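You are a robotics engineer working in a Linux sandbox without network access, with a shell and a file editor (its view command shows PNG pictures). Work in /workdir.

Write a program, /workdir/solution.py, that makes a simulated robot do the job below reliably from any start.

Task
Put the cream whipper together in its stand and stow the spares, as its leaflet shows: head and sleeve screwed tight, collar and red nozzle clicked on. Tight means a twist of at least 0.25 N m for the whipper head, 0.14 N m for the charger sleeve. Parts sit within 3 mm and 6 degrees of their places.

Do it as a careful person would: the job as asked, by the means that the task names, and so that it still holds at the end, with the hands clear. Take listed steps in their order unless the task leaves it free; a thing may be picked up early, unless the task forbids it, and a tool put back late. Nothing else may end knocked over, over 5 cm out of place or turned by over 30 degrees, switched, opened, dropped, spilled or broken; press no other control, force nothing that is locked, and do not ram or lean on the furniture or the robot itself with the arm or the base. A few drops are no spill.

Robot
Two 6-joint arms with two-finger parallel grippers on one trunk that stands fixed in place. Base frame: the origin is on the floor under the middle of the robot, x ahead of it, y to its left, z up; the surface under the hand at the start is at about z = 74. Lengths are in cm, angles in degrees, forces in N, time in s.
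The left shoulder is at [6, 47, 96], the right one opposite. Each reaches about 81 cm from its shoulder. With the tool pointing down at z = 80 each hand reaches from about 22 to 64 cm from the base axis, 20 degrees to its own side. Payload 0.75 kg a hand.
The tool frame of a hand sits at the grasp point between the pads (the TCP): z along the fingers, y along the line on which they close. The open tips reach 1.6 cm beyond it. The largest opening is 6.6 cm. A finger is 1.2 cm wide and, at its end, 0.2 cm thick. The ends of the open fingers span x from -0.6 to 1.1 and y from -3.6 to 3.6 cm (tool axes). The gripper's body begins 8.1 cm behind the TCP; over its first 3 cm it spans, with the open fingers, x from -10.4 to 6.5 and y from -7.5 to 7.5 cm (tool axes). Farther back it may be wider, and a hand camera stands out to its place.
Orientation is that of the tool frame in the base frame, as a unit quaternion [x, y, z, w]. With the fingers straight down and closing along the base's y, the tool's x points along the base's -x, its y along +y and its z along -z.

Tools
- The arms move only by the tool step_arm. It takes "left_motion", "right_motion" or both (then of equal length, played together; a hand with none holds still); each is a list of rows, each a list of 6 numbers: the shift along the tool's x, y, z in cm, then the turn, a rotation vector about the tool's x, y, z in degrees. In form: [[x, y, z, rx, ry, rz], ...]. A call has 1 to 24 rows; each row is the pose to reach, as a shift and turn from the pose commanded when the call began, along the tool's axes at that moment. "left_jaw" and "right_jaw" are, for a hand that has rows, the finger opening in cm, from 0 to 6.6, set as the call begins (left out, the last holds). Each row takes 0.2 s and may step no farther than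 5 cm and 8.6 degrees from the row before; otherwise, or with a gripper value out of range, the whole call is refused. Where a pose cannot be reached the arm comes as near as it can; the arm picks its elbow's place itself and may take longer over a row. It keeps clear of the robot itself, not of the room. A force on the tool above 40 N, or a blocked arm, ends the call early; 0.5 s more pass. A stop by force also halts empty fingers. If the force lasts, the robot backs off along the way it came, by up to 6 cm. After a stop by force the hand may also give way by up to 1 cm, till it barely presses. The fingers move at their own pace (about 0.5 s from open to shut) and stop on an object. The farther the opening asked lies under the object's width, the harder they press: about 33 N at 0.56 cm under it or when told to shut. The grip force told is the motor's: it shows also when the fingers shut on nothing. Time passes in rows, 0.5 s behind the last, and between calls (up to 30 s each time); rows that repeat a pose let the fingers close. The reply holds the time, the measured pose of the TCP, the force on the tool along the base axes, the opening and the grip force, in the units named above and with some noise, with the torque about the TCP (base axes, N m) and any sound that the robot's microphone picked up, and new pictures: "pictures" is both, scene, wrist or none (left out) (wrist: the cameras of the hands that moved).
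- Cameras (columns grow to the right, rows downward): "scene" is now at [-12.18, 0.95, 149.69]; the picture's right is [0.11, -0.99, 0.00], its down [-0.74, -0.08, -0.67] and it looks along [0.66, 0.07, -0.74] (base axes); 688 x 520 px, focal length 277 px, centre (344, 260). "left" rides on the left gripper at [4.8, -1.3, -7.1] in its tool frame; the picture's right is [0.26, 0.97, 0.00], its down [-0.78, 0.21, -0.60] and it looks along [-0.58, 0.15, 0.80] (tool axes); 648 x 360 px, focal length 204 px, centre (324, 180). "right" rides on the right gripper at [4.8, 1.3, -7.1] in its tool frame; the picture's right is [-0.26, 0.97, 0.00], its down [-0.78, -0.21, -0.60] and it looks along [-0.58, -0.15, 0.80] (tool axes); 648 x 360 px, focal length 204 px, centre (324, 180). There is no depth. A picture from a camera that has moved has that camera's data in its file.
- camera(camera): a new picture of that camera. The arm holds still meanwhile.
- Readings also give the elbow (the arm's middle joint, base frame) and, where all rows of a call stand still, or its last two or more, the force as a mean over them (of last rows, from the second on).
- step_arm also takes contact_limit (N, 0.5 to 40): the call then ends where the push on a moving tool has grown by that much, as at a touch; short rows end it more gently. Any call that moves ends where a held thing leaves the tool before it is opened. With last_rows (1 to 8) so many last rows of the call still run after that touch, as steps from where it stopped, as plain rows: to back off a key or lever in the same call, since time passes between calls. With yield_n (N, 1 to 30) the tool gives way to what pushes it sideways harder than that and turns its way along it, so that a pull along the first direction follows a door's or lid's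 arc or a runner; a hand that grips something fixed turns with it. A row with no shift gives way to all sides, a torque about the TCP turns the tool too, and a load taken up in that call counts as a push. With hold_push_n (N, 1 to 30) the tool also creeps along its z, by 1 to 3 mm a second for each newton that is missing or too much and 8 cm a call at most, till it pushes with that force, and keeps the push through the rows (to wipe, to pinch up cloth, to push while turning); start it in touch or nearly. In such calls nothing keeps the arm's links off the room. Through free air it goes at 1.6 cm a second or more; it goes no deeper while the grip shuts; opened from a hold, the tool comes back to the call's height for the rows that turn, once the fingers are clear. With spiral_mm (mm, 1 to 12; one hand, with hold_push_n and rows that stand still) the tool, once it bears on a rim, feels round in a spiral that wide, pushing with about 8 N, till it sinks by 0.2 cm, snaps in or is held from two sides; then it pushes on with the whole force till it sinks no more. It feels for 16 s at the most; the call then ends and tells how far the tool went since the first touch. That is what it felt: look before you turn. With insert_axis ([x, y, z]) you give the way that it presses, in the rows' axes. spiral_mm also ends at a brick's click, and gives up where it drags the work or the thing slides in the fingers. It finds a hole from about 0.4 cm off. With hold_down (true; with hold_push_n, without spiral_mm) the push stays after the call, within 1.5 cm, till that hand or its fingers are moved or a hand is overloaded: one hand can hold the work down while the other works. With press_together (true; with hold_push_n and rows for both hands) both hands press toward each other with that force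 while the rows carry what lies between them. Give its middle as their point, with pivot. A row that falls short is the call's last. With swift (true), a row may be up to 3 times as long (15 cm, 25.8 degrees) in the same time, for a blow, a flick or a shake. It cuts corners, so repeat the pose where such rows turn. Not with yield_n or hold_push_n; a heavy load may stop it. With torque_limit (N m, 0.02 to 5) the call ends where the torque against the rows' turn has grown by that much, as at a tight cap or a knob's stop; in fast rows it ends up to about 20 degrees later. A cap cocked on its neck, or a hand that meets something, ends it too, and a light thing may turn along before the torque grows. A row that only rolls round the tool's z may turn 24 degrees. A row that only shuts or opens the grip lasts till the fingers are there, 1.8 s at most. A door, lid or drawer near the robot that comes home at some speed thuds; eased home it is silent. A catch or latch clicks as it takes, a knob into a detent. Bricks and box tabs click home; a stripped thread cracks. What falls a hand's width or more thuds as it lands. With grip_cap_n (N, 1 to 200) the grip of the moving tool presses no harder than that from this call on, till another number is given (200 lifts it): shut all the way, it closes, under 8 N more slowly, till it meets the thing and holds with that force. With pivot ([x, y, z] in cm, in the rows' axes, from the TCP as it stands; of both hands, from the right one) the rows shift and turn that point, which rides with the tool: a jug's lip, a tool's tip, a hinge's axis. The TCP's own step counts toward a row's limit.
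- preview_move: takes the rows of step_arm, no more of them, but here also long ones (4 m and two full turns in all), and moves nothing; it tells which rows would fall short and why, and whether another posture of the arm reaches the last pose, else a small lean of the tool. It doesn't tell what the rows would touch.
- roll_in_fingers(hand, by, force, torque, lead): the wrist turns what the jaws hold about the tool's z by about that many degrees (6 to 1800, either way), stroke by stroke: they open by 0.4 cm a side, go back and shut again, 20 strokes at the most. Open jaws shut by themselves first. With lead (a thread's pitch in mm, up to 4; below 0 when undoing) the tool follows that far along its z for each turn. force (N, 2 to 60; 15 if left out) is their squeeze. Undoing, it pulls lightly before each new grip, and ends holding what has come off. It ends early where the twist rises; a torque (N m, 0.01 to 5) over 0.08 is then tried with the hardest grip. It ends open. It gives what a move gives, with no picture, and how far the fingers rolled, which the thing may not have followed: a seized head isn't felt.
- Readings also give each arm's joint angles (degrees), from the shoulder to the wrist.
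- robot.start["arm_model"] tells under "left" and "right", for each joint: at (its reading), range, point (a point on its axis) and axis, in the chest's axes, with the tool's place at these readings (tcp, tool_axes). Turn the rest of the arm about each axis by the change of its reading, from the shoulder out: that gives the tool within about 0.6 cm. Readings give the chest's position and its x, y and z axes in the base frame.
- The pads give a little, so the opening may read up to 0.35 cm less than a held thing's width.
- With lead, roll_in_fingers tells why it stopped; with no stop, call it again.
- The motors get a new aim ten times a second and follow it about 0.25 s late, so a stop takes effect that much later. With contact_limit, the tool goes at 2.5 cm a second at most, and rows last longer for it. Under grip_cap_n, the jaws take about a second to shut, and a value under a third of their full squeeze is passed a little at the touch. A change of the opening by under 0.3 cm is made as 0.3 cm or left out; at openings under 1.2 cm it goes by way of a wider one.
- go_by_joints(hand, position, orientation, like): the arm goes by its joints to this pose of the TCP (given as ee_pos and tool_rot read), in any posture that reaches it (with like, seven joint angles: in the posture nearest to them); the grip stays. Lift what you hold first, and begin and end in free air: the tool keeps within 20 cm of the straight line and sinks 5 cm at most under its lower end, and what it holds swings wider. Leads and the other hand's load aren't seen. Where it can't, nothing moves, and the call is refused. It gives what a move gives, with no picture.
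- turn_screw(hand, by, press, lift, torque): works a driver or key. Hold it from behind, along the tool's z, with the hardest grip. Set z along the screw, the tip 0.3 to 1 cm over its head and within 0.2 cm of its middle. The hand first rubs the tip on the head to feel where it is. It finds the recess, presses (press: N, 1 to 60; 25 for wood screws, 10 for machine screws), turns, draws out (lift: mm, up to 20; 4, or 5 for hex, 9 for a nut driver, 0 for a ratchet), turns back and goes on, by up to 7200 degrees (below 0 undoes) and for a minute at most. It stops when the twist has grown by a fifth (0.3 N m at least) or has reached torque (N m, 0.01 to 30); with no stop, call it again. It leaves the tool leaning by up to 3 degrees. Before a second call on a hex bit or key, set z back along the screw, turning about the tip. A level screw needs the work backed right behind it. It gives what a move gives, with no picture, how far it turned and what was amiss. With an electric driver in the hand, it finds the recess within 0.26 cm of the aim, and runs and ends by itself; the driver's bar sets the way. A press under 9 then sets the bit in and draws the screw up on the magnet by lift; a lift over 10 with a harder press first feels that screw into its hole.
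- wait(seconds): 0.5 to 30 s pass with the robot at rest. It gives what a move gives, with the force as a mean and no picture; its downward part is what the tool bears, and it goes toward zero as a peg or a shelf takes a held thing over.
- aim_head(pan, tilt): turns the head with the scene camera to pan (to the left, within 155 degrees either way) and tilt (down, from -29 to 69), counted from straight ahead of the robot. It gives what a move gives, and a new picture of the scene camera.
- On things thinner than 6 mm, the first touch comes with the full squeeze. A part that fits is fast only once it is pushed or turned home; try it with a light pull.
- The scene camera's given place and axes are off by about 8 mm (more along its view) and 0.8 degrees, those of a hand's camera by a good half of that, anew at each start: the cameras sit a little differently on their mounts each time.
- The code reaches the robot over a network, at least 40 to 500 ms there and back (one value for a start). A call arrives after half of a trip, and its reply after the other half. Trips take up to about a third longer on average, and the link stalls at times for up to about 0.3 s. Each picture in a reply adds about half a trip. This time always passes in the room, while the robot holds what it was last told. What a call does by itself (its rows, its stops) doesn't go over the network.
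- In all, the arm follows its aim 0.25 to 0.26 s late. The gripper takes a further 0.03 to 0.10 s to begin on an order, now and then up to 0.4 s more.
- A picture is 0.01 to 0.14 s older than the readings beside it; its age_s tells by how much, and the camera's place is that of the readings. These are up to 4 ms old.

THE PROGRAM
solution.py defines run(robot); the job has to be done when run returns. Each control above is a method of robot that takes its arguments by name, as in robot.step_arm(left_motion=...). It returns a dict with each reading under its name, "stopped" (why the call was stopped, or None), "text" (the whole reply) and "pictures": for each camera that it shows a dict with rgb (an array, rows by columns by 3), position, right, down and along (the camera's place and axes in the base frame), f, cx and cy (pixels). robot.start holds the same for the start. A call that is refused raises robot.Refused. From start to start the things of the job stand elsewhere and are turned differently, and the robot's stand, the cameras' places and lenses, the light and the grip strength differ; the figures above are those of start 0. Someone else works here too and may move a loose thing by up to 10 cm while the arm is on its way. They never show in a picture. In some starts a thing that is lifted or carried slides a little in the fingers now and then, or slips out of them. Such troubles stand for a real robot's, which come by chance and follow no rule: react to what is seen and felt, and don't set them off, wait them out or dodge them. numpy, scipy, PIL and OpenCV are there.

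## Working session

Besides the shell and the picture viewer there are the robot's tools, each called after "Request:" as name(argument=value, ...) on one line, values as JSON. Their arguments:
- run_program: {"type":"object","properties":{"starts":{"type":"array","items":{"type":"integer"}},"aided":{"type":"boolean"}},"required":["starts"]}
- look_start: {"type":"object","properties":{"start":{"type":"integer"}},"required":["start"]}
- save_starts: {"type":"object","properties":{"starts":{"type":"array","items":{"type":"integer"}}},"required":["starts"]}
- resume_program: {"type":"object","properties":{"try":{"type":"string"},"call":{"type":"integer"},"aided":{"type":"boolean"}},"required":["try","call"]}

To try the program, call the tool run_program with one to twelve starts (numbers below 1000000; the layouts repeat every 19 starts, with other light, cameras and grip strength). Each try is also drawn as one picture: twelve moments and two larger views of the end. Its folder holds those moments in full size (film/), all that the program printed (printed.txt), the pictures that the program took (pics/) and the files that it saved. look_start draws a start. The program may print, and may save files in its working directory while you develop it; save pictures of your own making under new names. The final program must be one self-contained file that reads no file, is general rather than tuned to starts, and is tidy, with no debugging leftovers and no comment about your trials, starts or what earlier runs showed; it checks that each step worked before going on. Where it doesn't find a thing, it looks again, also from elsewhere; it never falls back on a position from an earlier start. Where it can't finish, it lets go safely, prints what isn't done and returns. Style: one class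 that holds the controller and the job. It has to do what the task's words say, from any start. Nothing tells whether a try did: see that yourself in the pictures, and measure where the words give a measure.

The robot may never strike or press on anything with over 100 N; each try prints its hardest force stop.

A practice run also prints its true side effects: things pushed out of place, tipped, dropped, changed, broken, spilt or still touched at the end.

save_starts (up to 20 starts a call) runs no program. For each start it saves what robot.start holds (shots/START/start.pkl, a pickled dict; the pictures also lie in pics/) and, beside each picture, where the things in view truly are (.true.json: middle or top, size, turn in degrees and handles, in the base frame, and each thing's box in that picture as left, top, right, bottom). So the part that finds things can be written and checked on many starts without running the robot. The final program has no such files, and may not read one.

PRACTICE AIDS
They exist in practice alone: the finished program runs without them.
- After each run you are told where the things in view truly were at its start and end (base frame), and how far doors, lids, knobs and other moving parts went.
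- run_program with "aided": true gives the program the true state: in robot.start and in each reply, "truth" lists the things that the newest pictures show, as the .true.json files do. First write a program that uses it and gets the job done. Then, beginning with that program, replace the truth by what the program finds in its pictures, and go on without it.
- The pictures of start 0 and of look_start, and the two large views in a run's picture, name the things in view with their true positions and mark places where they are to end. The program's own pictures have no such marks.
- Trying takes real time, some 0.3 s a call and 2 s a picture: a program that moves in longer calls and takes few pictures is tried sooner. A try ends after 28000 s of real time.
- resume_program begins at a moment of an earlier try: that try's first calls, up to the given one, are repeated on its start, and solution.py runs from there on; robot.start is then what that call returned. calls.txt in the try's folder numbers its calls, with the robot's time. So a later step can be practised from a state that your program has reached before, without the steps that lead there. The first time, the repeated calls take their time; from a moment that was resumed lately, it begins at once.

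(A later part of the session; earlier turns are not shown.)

```bash
cd /workdir && ls dev dev/src && wc -l dev/src/* && cat dev/src/00_head.py dev/src/05_geom.py dev/src/07_shapes.py dev/src/08_parts.py
```

```text
dev:
__pycache__
ba0.py
base0.py
build.sh
cal
cal_1.pkl
choose_survey.py
close_1.pkl
close_1b.pkl
close_1c.pkl
dbg.py
dims.py
ed.py
finger.py
fit0.py
kin0.py
lab.py
layouts.py
lib0.py
model2.py
model3.py
mont.py
plot.py
prof.py
replay.py
sagfit.py
sagfit2.py
sn.py
src
truecal.py
util.py
whip.py

dev/src:
00_head.py
05_geom.py
07_shapes.py
08_parts.py
10_arm.py
20_plan.py
30_calib.py
40_vision.py
50_hands.py
   54 dev/src/00_head.py
   78 dev/src/05_geom.py
   41 dev/src/07_shapes.py
   21 dev/src/08_parts.py
  189 dev/src/10_arm.py
  121 dev/src/20_plan.py
  192 dev/src/30_calib.py
  115 dev/src/40_vision.py
   23 dev/src/50_hands.py
  834 total
"""Puts a cream whipper together in its stand and stows the spares, with two soft arms.

Lengths are in cm, angles in degrees, forces in N.  A pose is a pair (position, rotation matrix).
A part's own frame has its origin in the middle of its foot and its z along its axis.
"""
from itertools import product
from types import SimpleNamespace as Record

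import cv2
import numpy as np
from scipy.spatial.transform import Rotation

X, Y, Z = np.eye(3)
DOWN = np.diag([-1.0, 1.0, -1.0])
NUDGES = np.vstack([np.zeros(6), np.eye(6)])
TABLE = 74.0
FAINT = 0.012

# ---------------------------------------------------------------- the robot
UPPER_ARM = np.array([5.955, 0.0, 30.0])
FOREARM = 30.0
HAND = 19.975
JOINT_LOW = np.array([-100, -95, 20, -168, 12, -170.0])
JOINT_HIGH = np.array([125, 66, 165, 168, 121, 170.0])
ERROR_SPREAD = [1.5, 0.4, 0.4, 4, 4, 4, 0.02, 0.02, 0.02, 0.12, 0.12, 0.12, 0.4, 0.4, 0.3, 0.25, 0.25, 0.01]
STIFFNESS = np.array([43, 265, 227, 78, 37, 10.4])
JOINT_SCATTER = np.array([0.06, 0.03, 0.07, 0, 0, 0.03])
DEAD_BAND = np.array([0.29, 0.66, 0.36, 0.13, 0.09, 0.37])
MOUNTS = {"left": ([4.842, -1.303, -7.035], [-31.19, -24.02, 72.40]),
          "right": ([4.825, 1.377, -7.204], [-25.72, -33.39, 100.83])}
# Straight pieces of a finger's outline: both ends (y counts from the jaw), the bright side, samples.
FINGER_EDGES = [([-0.238, 0.024, 1.2], [-2.415, 0.630, -4.8], 1, 14),
                ([0.7, -0.005, 1.487], [0.1, -0.005, 1.487], 1, 4),
                ([1.7, 2.085, -2.8], [0.892, 0.326, 1.2], 1, 12),
                ([1.0, 0.717, -5.662], [1.5, 0.717, -5.662], -1, 5),
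                ([1.737, 0.666, -5.15], [1.116, 0.600, -4.5], -1, 5)]
# Convex pieces of a finger by their corners: z, distance from the jaw, half width.
FINGER_PIECES = [[(1.49, 0, 0.49), (1.49, 0.2, 0.49), (-5, 0.65, 2.84), (-4.4, 2.8, 1.68)],
                 [(z, out, half) for z, half in ((-4.1, 1.6), (-4.9, 2.4), (-5.5, 2.65), (-6.4, 2.3))
                  for out in (0.6, 3.2)] + [(-8.1, 0.8, 1.7), (-8.1, 3.4, 1.7)]]
WIDE = 6.6
PAD_X = 0.33
# Balls that cover the gripper's body in the tool frame: x, y, z, radius.
BODY_BALLS = ([(x, y, -9.5, 1.7) for x in (-1.7, 2.3) for y in (-6.3, -3.8, -1.3, 1.3, 3.8, 6.3)]
              + [(5.1, y, -7.6, 1.7) for y in (-1.3, 1.3)]
              + [(x, y, z, 2.3) for x, z in ((-7.2, -11.6), (-9.7, -11.2), (-4.8, -14)) for y in (-1, 1)]
              + [(0, 0, z, 3.4) for z in (-12.5, -16, -20)])
PARKED = np.array([0.0, -35, 115, 0, 90, 0])
SURVEY = {"left": [[48, -20, 134, -46, 50, -68], [2, -24, 132, 6, 74, -82], [-14, -4, 116, 26, 76, -98],
                   [70, 44, 46, -42, 88, -116], [50, 48, 34, 18, 102, 52], [-10, -8, 116, 40, 42, 126],
                   [72, -6, 118, -22, 60, 88]],
          "right": [[30, 32, 62, 44, 82, 58], [-4, 4, 110, 28, 38, 140], [80, 34, 64, -44, 80, 104],
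                    [62, -26, 134, -34, 72, -22], [34, -14, 134, -36, 20, -128], [64, 44, 38, -24, 90, -114],
                    [20, 28, 68, 8, 90, -70]]}


def turn(vector):
    """The rotation matrix of a rotation vector, or of many."""
    return Rotation.from_rotvec(np.array(vector, float), degrees=True).as_matrix()


def turn_of(matrix):
    """The rotation vector of a rotation matrix, or of many."""
    return Rotation.from_matrix(matrix).as_rotvec(degrees=True)


def about(axis, angle):
    """Rotation matrices about one unit axis by any array of angles."""
    angle = np.radians(angle)[..., None, None]
    cross = np.array([[0, -axis[2], axis[1]], [axis[2], 0, -axis[0]], [-axis[1], axis[0], 0]])
    return np.eye(3) + np.sin(angle) * cross + (1 - np.cos(angle)) * (cross @ cross)


def norm(vectors):
    return np.sqrt(np.sum(np.square(vectors), axis=-1))


def unit(vectors):
    return vectors / np.maximum(norm(vectors), 1e-9)[..., None]


def angle_between(a, b):
    return np.degrees(np.arccos(np.clip(np.sum(unit(a) * unit(b), axis=-1), -1, 1)))


def heading(vector):
    return np.degrees(np.arctan2(vector[..., 1], vector[..., 0]))


def swing(a, b):
    """The least rotation that takes direction a to direction b."""
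    axis = np.cross(a, b)
    if norm(axis) < 1e-6:
        axis = np.cross(a, X if abs(a[0]) < 0.8 else Y)
    return turn(unit(axis) * angle_between(a, b))


def compose(a, b):
    """Pose b, given in the frame of pose a, in the frame that a is given in."""
    return a[0] + (a[1] @ np.asarray(b[0], float)[..., None])[..., 0], a[1] @ b[1]


def inverse(pose):
    back = np.swapaxes(pose[1], -1, -2)
    return -(back @ pose[0][..., None])[..., 0], back


def project(view, points):
    """Pixels of points in a picture; what lies behind the camera lands far outside."""
    local = (points - view.pose[0]) @ view.pose[1]
    return local[..., :2] / np.maximum(local[..., 2:], 1e-3) * view.f + view.centre


def rays(view, pixels):
    flat = (pixels - view.centre) / view.f
    return unit(np.concatenate([flat, np.ones_like(flat[..., :1])], -1) @ view.pose[1].T)


def sample(image, pixels):
    """An image's values between its pixels, for any array of places."""
    flat = np.clip(pixels.reshape(-1, 2), -9, 9999).astype(np.float32)
    padded = np.concatenate([flat, np.zeros((256 - len(flat) % 256, 2), np.float32)])
    values = cv2.remap(image, padded.reshape(-1, 256, 2), None, cv2.INTER_LINEAR,
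                       borderMode=cv2.BORDER_REPLICATE)
    return values.reshape(len(padded), -1)[:len(flat)].reshape(pixels.shape[:-1] + image.shape[2:])


def peak(curves, index):
    """The place of each curve's peak near the given index, finer than its samples."""
    index = np.clip(index, 1, curves.shape[1] - 2)
    before, at, after = (curves[np.arange(len(curves)), index + k] for k in (-1, 0, 1))
    return index + np.clip(0.5 * (before - after) / np.minimum(before - 2 * at + after, -1e-9), -1, 1)


def lathe(*outline, bore=0.0, mouths="", at=(0, 0)):
    """A turned piece: its outline by (z, radius) from the foot up, and the ends at which a bore opens."""
    z, r = np.array([(outline[0][0], 0), *outline, (outline[-1][0], 0)], float).T
    return Record(z=z, r=r, bore=bore, mouths=mouths, at=np.array([*at, 0.0]),
                  top=np.array([*at, z[-1]]), bound=np.hypot(r.max(), np.ptp(z) / 2))


def shape_of(*pieces, plate=None, extra=(), weight=0.0):
    """A shape of turned pieces, maybe on a plate (half length, half width, height), with its edges worked out.

    rims are points on fixed edges: place, tangent, and the normals of both faces.  flanks are
    rings (axis point, radius, outward and upward part of the normal) that an outline may touch."""
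    rims, flanks, solids = [], [], list(extra)
    for piece in pieces:
        z, r = piece.z, piece.r
        normals = unit(np.column_stack([np.diff(z), -np.diff(r)]))
        rings = [(z[k], r[k], normals[k - 1], normals[k]) for k in range(1, len(z) - 1)]
        rings += [(z[end], piece.bore, normals[end], (-1, 0))
                  for end, mouth in ((0, "foot"), (-1, "top")) if mouth in piece.mouths]
        spacing = 0.1 + 0.07 * piece.bound
        for height, radius, *faces in rings:
            for out in about(Z, np.linspace(0, 360, int(6.3 * radius / spacing) + 4, endpoint=False)) @ X:
                rims.append([piece.at + radius * out + height * Z, np.cross(Z, out),
                             *(face[0] * out + face[1] * Z for face in faces)])
        for k in np.flatnonzero(np.diff(z) > 0):
            count = int((z[k + 1] - z[k]) / spacing + 0.7)
            flanks += [(*piece.at[:2], z[k] + share * (z[k + 1] - z[k]), r[k] + share * (r[k + 1] - r[k]), *normals[k])
                       for share in (np.arange(count) + 0.5) / count]
            solids.append((*piece.at[:2], z[k], z[k + 1], 0, 0, max(r[k:k + 2])))
    if plate:
        solids.append((0, 0, 0, plate[2], *plate[:2], 0))
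        for out, height in product((X, Y, -X, -Y), (0, plate[2])):
            along = np.cross(Z, out)
            rims += [[(out + share * along) * plate + height * Z, along, out, Z if height else -Z]
                     for share in np.linspace(-0.9, 0.9, int(3 * abs(along @ plate)))]
    height = max(solid[3] for solid in solids)
    span = max(np.hypot(abs(x) + half_x, abs(y) + half_y) + radius for x, y, _, _, half_x, half_y, radius in solids)
    return Record(pieces=pieces, rims=np.array(rims), flanks=np.array(flanks), solids=solids, height=height,
                  span=span, bound=np.hypot(span, height / 2), weight=weight)


# ---------------------------------------------------------------- the things
CUP = lathe((1.4, 3.45), (3.4, 3.45), bore=3.17, mouths="top", at=(-6.5, 0))
TUBES = [lathe((1.4, 1.27), (4.6, 1.27), bore=1.05, mouths="top", at=(x, 2.6)) for x in (1.07, 5.07, 9.07)]
PEGS = [lathe((1.4, 0.39), (2.25, 0.39), at=(x, -2.6)) for x in (2.55, 7.57)]
INLET = lathe((2.4, 1.2), (5.2, 1.2), bore=1.0, mouths="top", at=(1.47, 0))
OUTLET = lathe((2.4, 0.69), (3.4, 0.69), bore=0.39, mouths="top", at=(-1.75, 0))
STAND = shape_of(CUP, *TUBES, *PEGS, plate=(11.2, 5.2, 1.35))
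FLASK = shape_of(lathe((0, 2.7), (0.12, 2.92), (0.35, 3), (9.1, 3), (9.8, 2.52), (11.5, 2.52), bore=2.23, mouths="top"),
                 weight=3.0)
SEAL = shape_of(lathe((0, 2.0), (0.8, 2.1), (0.8, 2.5), (1.1, 2.5), bore=1.68, mouths="top foot"))
HEAD = shape_of(lathe((0, 3), (2.4, 3)), INLET, OUTLET, extra=[(0, 3.7, 0, 2.8, 0, 0.75, 0.4)])
PIN = shape_of(lathe((0, 0.25), (0.88, 0.25), (0.88, 0.6), (1.7, 0.6)))
COLLAR = shape_of(lathe((0, 1.05), (2.03, 1.05), (2.03, 0.45), (2.65, 0.45), (2.8, 0.33), bore=0.8, mouths="foot"))
NOZZLE = shape_of(lathe((0, 0.84), (1.15, 0.84), (2.2, 0.5), (2.57, 0.5), bore=0.6, mouths="foot"))
CHARGER = shape_of(lathe((0, 0.43), (0.7, 0.43), (1.6, 0.9), (5.8, 0.9), (6.3, 0.56), (6.5, 0.15)))
SLEEVE = shape_of(lathe((0, 1.55), (5.78, 1.55), (6, 1.3), bore=1.32, mouths="foot"))
BLOCK = shape_of(*[lathe((1, 1.38), (4, 1.38), bore=1.08, mouths="top", at=(x, 0)) for x in (-8, -4, 0, 4)],
                 lathe((1, 0.7), (2, 0.7), at=(8.45, 0)), plate=(11, 2.5, 1))
DECK = shape_of(extra=[(0, 0, 3, 10.2, 18.3, 62, 0), (6, 47, 10, 20, 0, 0, 9), (6, -47, 10, 20, 0, 0, 9)])
```

```bash
cd /workdir && cat dev/src/10_arm.py dev/src/20_plan.py
```

```text
class Whipper:
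    """The controller of both arms and the job that they do."""

    def __init__(self, robot):
        self.robot = robot
        self.reply = robot.start
        self.arms = []
        for name, side in (("left", -1), ("right", 1)):
            arm = Record(name=name, side=side, shoulder=np.array([6.0, -47.0 * side, 96.0]),
                         errors=np.zeros(18), mount=np.zeros(6), push=np.zeros(6), point=np.zeros(3),
                         jaw=WIDE, held=None, grip=None)
            self.read(arm)
            arm.aim = self.forward(arm, arm.q + self.lead(arm, arm.q))
            self.arms.append(arm)
        self.head_mount = np.zeros(6)
        self.things = [Record(kind="deck", shape=DECK, pose=(TABLE * Z, np.eye(3)))]
        self.sounds = []
        self.chance = np.random.default_rng(0)

    # ------------------------------------------------------------ kinematics
    @staticmethod
    def chain(arm, q):
        """Elbow, wrist, tool position and tool rotation, seen from the shoulder, for joint angles (..., 6)."""
        q = np.moveaxis(np.asarray(q, float), -1, 0)
        waist = about(Z, arm.side * q[0])
        elbow = waist @ about(Y, q[1]) @ UPPER_ARM
        forearm = waist @ about(Y, q[1] + q[2])
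        wrist = elbow + FOREARM * forearm[..., 2]
        tool = forearm @ about(Z, arm.side * q[3]) @ about(Y, q[4]) @ about(Z, arm.side * q[5])
        return elbow, wrist, wrist + HAND * tool[..., 2], tool

    def forward(self, arm, q):
        """Where the robot takes its tool to be at these joint readings."""
        place, rotation = self.chain(arm, q)[2:]
        return arm.shoulder + place, rotation

    @staticmethod
    def footing(arm, errors):
        """Where an arm truly stands.  Its errors are those of six joints, the camera's mount and the footing."""
        return arm.shoulder + errors[..., 12:15], turn(errors[..., 15:])

    def tool(self, arm, q=None, errors=None):
        """Where the tool truly is at these joint readings."""
        errors = arm.errors if errors is None else errors
        return compose(self.footing(arm, errors), self.chain(arm, (arm.q if q is None else q) + errors[..., :6])[2:])

    def joints_for(self, arm, pose):
        """The joint readings that truly put the tool at a pose, or at many."""
        pose = compose(inverse(self.footing(arm, arm.errors)), pose)
        wrist = pose[0] - HAND * pose[1][..., 2]
        upper = norm(UPPER_ARM)
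        span = np.clip(norm(wrist), 1.0, upper + FOREARM - 1e-6)
        slope = np.degrees(np.arctan2(norm(wrist[..., :2]), wrist[..., 2]))
        first = slope - np.degrees(np.arccos((upper ** 2 + span ** 2 - FOREARM ** 2) / (2 * upper * span)))
        second = slope + np.degrees(np.arccos((FOREARM ** 2 + span ** 2 - upper ** 2) / (2 * FOREARM * span)))
        first = first - angle_between(UPPER_ARM, Z)
        rest = np.swapaxes(about(Z, heading(wrist)) @ about(Y, second), -1, -2) @ pose[1]
        return np.stack([arm.side * heading(wrist), first, second - first, arm.side * heading(rest[..., 2]),
                         angle_between(rest[..., 2], Z), arm.side * heading(rest[..., 2, :] * [-1, 1, 1])],
                        -1) - arm.errors[:6]

    @staticmethod
    def leeway(q):
        """How far joint angles lie inside the range in which the arm works well."""
        return np.minimum(q - JOINT_LOW, JOINT_HIGH - q).min(-1)

    # ------------------------------------------------------------ moving
    def read(self, arm):
        """Takes the joint angles from the last reply, sharpened by the finer reading of the tool's pose."""
        q = np.delete(np.array(self.reply[arm.name + "_joint angles"], float), 2)
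        place, rotation = self.forward(arm, q + 0.1 * NUDGES)
        told = Rotation.from_quat(self.reply[arm.name + "_tool_rot"]).as_matrix()
        miss = np.hstack([5 * (place - self.reply[arm.name + "_ee_pos"]), 0.5 * turn_of(rotation @ told.T)])
        slope = (miss[1:] - miss[0]) / 0.1
        arm.q = q - np.linalg.solve(slope @ slope.T + np.eye(6), slope @ miss[0])
        arm.opening = self.reply[arm.name + "_opening"]

    def call(self, control, **arguments):
        reply = getattr(self.robot, control)(**arguments)
        if "left_ee_pos" in reply:
            self.reply = reply
            for arm in self.arms:
                self.read(arm)
        self.sounds += [line for line in reply["text"].split("\n") if "sound" in line or "heard" in line]
        return reply

    def lead(self, arm, q, push=np.zeros(6)):
        """How far the soft joints have to be aimed ahead to bear their weight and to push.

        push is a force and a torque (N m) along the base axes, at the arm's point of work."""
        elbow, wrist, place, rotation = self.chain(arm, (q + arm.errors[:6])[..., None, :] + 0.01 * NUDGES)
        push = np.asarray(push)[..., None, :]
        work = (0.06 * elbow[..., 2] + 0.08 * wrist[..., 2] + 0.4 * rotation[..., 2, 2]
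                + 0.01 * ((place + rotation @ arm.point) * push[..., :3]).sum(-1))
        if arm.held:
            work += 0.01 * arm.held.shape.weight * place[..., 2]
        turned = 0.5 * np.cross(rotation[..., :1, :, :], rotation, axis=-2).sum(-1)
        work += (turned * push[..., 3:]).sum(-1)
        return np.degrees(np.degrees(work[..., 1:] - work[..., :1]) / 0.01 / STIFFNESS)

    def play(self, arm, aims, **options):
        """Sends tool poses as rows.  Tells whether they all ran as asked."""
        for first in range(0, len(aims[0]), 24):
            chunk = aims[0][first:first + 24], aims[1][first:first + 24]
            shift, rotation = compose(inverse(arm.aim), chunk)
            rows = np.hstack([shift, turn_of(rotation)]).tolist()
            reply = self.call("step_arm", **{arm.name + "_motion": rows}, **options)
            arm.aim = chunk[0][-1], chunk[1][-1]
            if reply["stopped"] or "short by" in reply["text"]:
                arm.aim, arm.push = self.forward(arm, arm.q + self.lead(arm, arm.q)), np.zeros(6)
                return False
        return True

    def follow(self, arm, path, push=None, **options):
        """Drives the joint readings along a path, leading each joint by its friction's dead band.

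        With a push the arm is in touch, and the push grows to that on the way.  Without one it ends in
        free air, where what remains of the error tells what the motors truly aim at.  They take up a new
        aim only after a clear step, so the last rows step within the shoulder's dead band."""
        path = np.atleast_2d(path)
        pushes = np.linspace(arm.push, np.zeros(6) if push is None else push, len(path) + 1)[1:]
        lean = np.clip(np.diff(np.vstack([arm.q, path]), axis=0) / 0.01, -1, 1)
        aims = path + lean * DEAD_BAND + self.lead(arm, path, pushes)
        if push is None:
            rest = aims[-1] - lean[-1] * DEAD_BAND * [1, 1, 1, 0, 0, 1]
            aims = np.vstack([aims, aims[-1], rest + np.outer([0.35, -0.1], NUDGES[2]) * np.copysign(1, lean[-1, 1])])
        arm.push = pushes[-1]
        ran = self.play(arm, self.forward(arm, aims), **options)
        if ran and push is None:
            miss = np.clip(path[-1] - arm.q, -3, 3)
            arm.aim = self.forward(arm, aims[-1] - miss * np.clip(np.abs(miss), 0.35, 0.6))
        return ran

    def pace(self, arm, path, speed):
        """Rows along a dense joint path: gentle at both ends, and no longer than speed (cm a row) between."""
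        place, rotation = self.forward(arm, path)
        turned = norm(turn_of(np.swapaxes(rotation[:-1], 1, 2) @ rotation[1:]))
        effort = np.max([norm(np.diff(place, axis=0)) / speed, turned / min(6.8, 4 * speed),
                         np.abs(np.diff(path, axis=0)).max(1) / 10], axis=0)
        clock = np.concatenate([[0], np.cumsum(effort + 1e-9)])
        count = int(np.ceil(clock[-1] + min(1.5, clock[-1])))
        steps = np.minimum(1, np.minimum(0.6 * np.arange(1, count + 1), 0.3 * np.arange(count, 0, -1) + 0.05))
        ticks = np.cumsum(steps) / steps.sum() * clock[-1]
        return np.stack([np.interp(ticks, clock, angles) for angles in path.T], 1)

    def line(self, arm, start, end, count=12):
        """Joint readings along the straight way between two tool poses."""
        share = np.linspace(0, 1, count)[:, None]
        return self.joints_for(arm, (start[0] + share * (end[0] - start[0]),
                                     turn(share * turn_of(end[1] @ start[1].T)) @ start[1]))

    def slide(self, arm, pose, speed=1.0, push=None, **options):
        """Moves the tool straight to a pose."""
        path = self.line(arm, self.tool(arm), pose)
        if self.leeway(path[1:]).min() < min(-4, self.leeway(path[0])) or np.abs(np.diff(path, axis=0)).max() > 90:
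            raise RuntimeError(f"the {arm.name} arm can't make a straight move")
        goal = self.sparing(arm, path[-1])
        path = np.where(goal == arm.q, goal, path + np.linspace(0, goal - path[-1], len(path)))
        return self.follow(arm, self.pace(arm, path, speed), push, **options)

    def sparing(self, arm, goal):
        """A posture that brings the point of work to the same place, but spares sticky joints small moves."""
        place, rotation = self.tool(arm, goal + 0.01 * NUDGES)
        place = place + rotation @ arm.point
        slope = np.hstack([(place[1:] - place[0]) * [1, 1, 0.5], 0.07 * turn_of(rotation[1:] @ rotation[0].T)]) / 0.01
        choices = []
        for still in product((False, True), (False, True), (False, True), [False], [False], (False, True)):
            still = np.array(still)
            q = np.where(still, arm.q, goal)
            q[~still] -= np.linalg.lstsq(slope[~still].T, (q - goal) @ slope, rcond=0.01)[0]
            choices.append((np.sum(((q - goal) @ slope) ** 2) + np.sum(JOINT_SCATTER[~still] ** 2), q))
        return min(choices, key=lambda choice: choice[0])[1]

    def settle(self, arm, pose, within=0.04, tries=6):
        """Nudges the tool in free air until it rests at a pose; its height counts less."""
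        for _ in range(tries):
            place, rotation = self.tool(arm)
            miss = place - pose[0] + (rotation - pose[1]) @ arm.point
            if norm(miss * [1, 1, 0.4]) < within and norm(turn_of(rotation @ pose[1].T)) < 1.5:
                break
            self.slide(arm, pose)

    def set_jaw(self, arm, opening, force=200, rows=2):
        """Opens or shuts the fingers while the arm holds still."""
        arm.jaw = float(np.clip(opening, 0, WIDE))
        still = np.tile(arm.aim[0], (rows, 1)), np.tile(arm.aim[1], (rows, 1, 1))
        self.play(arm, still, grip_cap_n=force, **{arm.name + "_jaw": arm.jaw})

    # ------------------------------------------------------------ keeping clear
    @staticmethod
    def hand_balls(opening):
        """Balls over the fingers and the gripper's body, in the tool frame."""
        balls = []
        for depth in (0, 0.5, 1.1, 1.8, 2.6, 3.5, 4.5, 5.5, 6.6, 8.0):
            wedge = min(depth, 6.8)
            for out, half in ((0.1 * wedge, 0.5 + 0.34 * wedge), (0.2 + 0.44 * wedge, 0.5 + 0.24 * wedge)):
                across = (-half, 0, half) if depth < 3 else np.linspace(-half, half, 4)
                balls += [(0.33 + x, side * (opening / 2 + out), 1.52 - depth, 0.03 * depth)
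                          for x in across for side in (-1, 1)]
        return np.array(balls + BODY_BALLS)

    def load_balls(self, thing, grip):
        """Balls over a held thing, in the tool frame."""
        shape = thing.shape
        heights = np.linspace(0, shape.height, 2 + int(shape.height / 1.5))
        rim = about(Z, np.arange(0, 360, 45)) @ X * shape.span
        points = (rim[:, None] + np.outer(heights, Z)).reshape(-1, 3)
        return np.column_stack([grip[0] + points @ grip[1].T, np.zeros(len(points))])

    def arm_balls(self, arm, q, on_tool):
        """Centres (postures, balls, 3) and radii of the balls over a whole arm."""
        elbow, wrist, place, rotation = self.chain(arm, np.atleast_2d(q) + arm.errors[:6])
        foot = self.footing(arm, arm.errors)
        share = np.linspace(0, 0.88, 7)[:, None]
        centres = np.concatenate([place[:, None] + on_tool[:, :3] @ np.swapaxes(rotation, 1, 2),
                                  elbow[:, None] + share * (wrist - elbow)[:, None]], 1)
        return foot[0] + centres @ foot[1].T, np.concatenate([on_tool[:, 3], np.full(len(share), 3.8)])

    @staticmethod
    def distance_to(thing, points):
        """How far points lie outside the solids of a thing."""
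        local = (points - thing.pose[0]) @ thing.pose[1]
        least = np.full(points.shape[:-1], 99.0)
        for x, y, low, high, half_x, half_y, radius in thing.shape.solids:
            over_x, over_y = np.abs(local[..., 0] - x) - half_x, np.abs(local[..., 1] - y) - half_y
            aside = (np.hypot(np.maximum(over_x, 0), np.maximum(over_y, 0))
                     + np.minimum(np.maximum(over_x, over_y), 0) - radius)
            above = np.maximum(low - local[..., 2], local[..., 2] - high)
            least = np.minimum(least, np.hypot(np.maximum(aside, 0), np.maximum(above, 0))
                               + np.minimum(np.maximum(aside, above), 0))
        return least

    def clearance(self, arm, q, opening=None, ignore=(), load=None, floor=TABLE, other=None):
        """The least gap (up to 5 cm) between an arm and all else, for each posture.

        load is a held thing with its grip; other is a posture and an opening of the other arm."""
        on_tool = self.hand_balls(arm.opening if opening is None else opening)
        if load:
            on_tool = np.vstack([on_tool, self.load_balls(*load)])
        centres, radii = self.arm_balls(arm, q, on_tool)
        gaps = np.minimum(centres[..., 2] - floor - radii, 5.0)
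        for thing in self.things:
            if any(thing is exempt for exempt in (*ignore, *(each.held for each in self.arms))):
                continue
            near = norm(centres - self.middle(thing)) < thing.shape.bound + radii + 5
            if near.any():
                gaps[near] = np.minimum(gaps[near], self.distance_to(thing, centres[near])
                                        - np.broadcast_to(radii, near.shape)[near])
        partner = self.partner(arm)
        posture, width = other or (partner.q, partner.opening)
        fingers = [(0.3, side * (width / 2 + 0.3 * depth), 1.5 - depth, 0.7 + 0.4 * depth)
                   for side in (-1, 1) for depth in (0.6, 2, 4, 6.5)]
        theirs, their_radii = self.arm_balls(partner, posture, np.array(fingers + BODY_BALLS))
        for centre, radius in zip(theirs[0], their_radii):
            near = norm(centres[:, 0] - centre) < 32
            gaps[near] = np.minimum(gaps[near], norm(centres[near] - centre) - radii - radius - 0.5)
        return gaps.min(1)

    def partner(self, arm):
        return self.arms[arm.side < 0]

    @staticmethod
    def middle(thing):
        return thing.pose[0] + thing.pose[1][:, 2] * thing.shape.height / 2

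    def route(self, arm, goal, margin=2.5):
        """A joint path to a posture that keeps a margin, or near its ends at least the room it has there."""
        load = (arm.held, arm.grip) if arm.held else None
        ends = np.array([arm.q, goal])
        room = self.clearance(arm, ends, load=load) - 0.25

        def leg(a, b):
            path = np.linspace(a, b, 2 + int((np.abs(b - a) / [1.5, 1.5, 2, 4, 4, 8]).max()))
            away = (np.abs(path[:, None] - ends) * [1, 1, 1, 0.3, 0.3, 0.1]).max(2)
            needed = np.minimum(margin, (room + 0.12 * away).min(1))
            for stride in (5, 1):
                if (self.clearance(arm, path[::stride], load=load) < needed[::stride]).any():
                    return None
            return path

        def raised(q, rise, back):
            return np.clip(q + [0, -back, back - rise, 0, rise, 0], JOINT_LOW + 1, JOINT_HIGH - 1)

        detours = [[]] + [[raised(ends.mean(0), rise, rise / 2)] for rise in (8, 16, 26)]
        detours += [[raised(arm.q, rise, back), raised(goal, rise, back)]
                    for rise, back in ((8, 8), (16, 14), (26, 24), (20, 40), (40, 40))]
        detours += [[raised(q, *self.chance.uniform([0, -5], 45)) + self.chance.normal(size=6) * [8, 0, 0, 0, 0, 0]
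                     for q in ends] for _ in range(60)]
        for stops in detours:
            stops, legs = [arm.q, *stops, goal], []
            while len(legs) < len(stops) - 1 and (not legs or legs[-1] is not None):
                legs.append(leg(stops[len(legs)], stops[len(legs) + 1]))
            if legs[-1] is not None:
                return np.vstack(legs)
        raise RuntimeError(f"no free way for the {arm.name} arm")

    def travel(self, arm, goal, **options):
        """Takes an arm through free air to a posture."""
        goal = np.asarray(goal, float)
        for speed in (3.5, 2.0, 1.2):
            if self.follow(arm, self.pace(arm, self.route(arm, goal), speed), **options):
                if np.abs(arm.q - goal).max() < 4:
                    return
        raise RuntimeError(f"the {arm.name} arm is held up on its way")

    def park(self, arm):
        if np.abs(arm.q - PARKED).max() > 5:
            self.travel(arm, PARKED)
```

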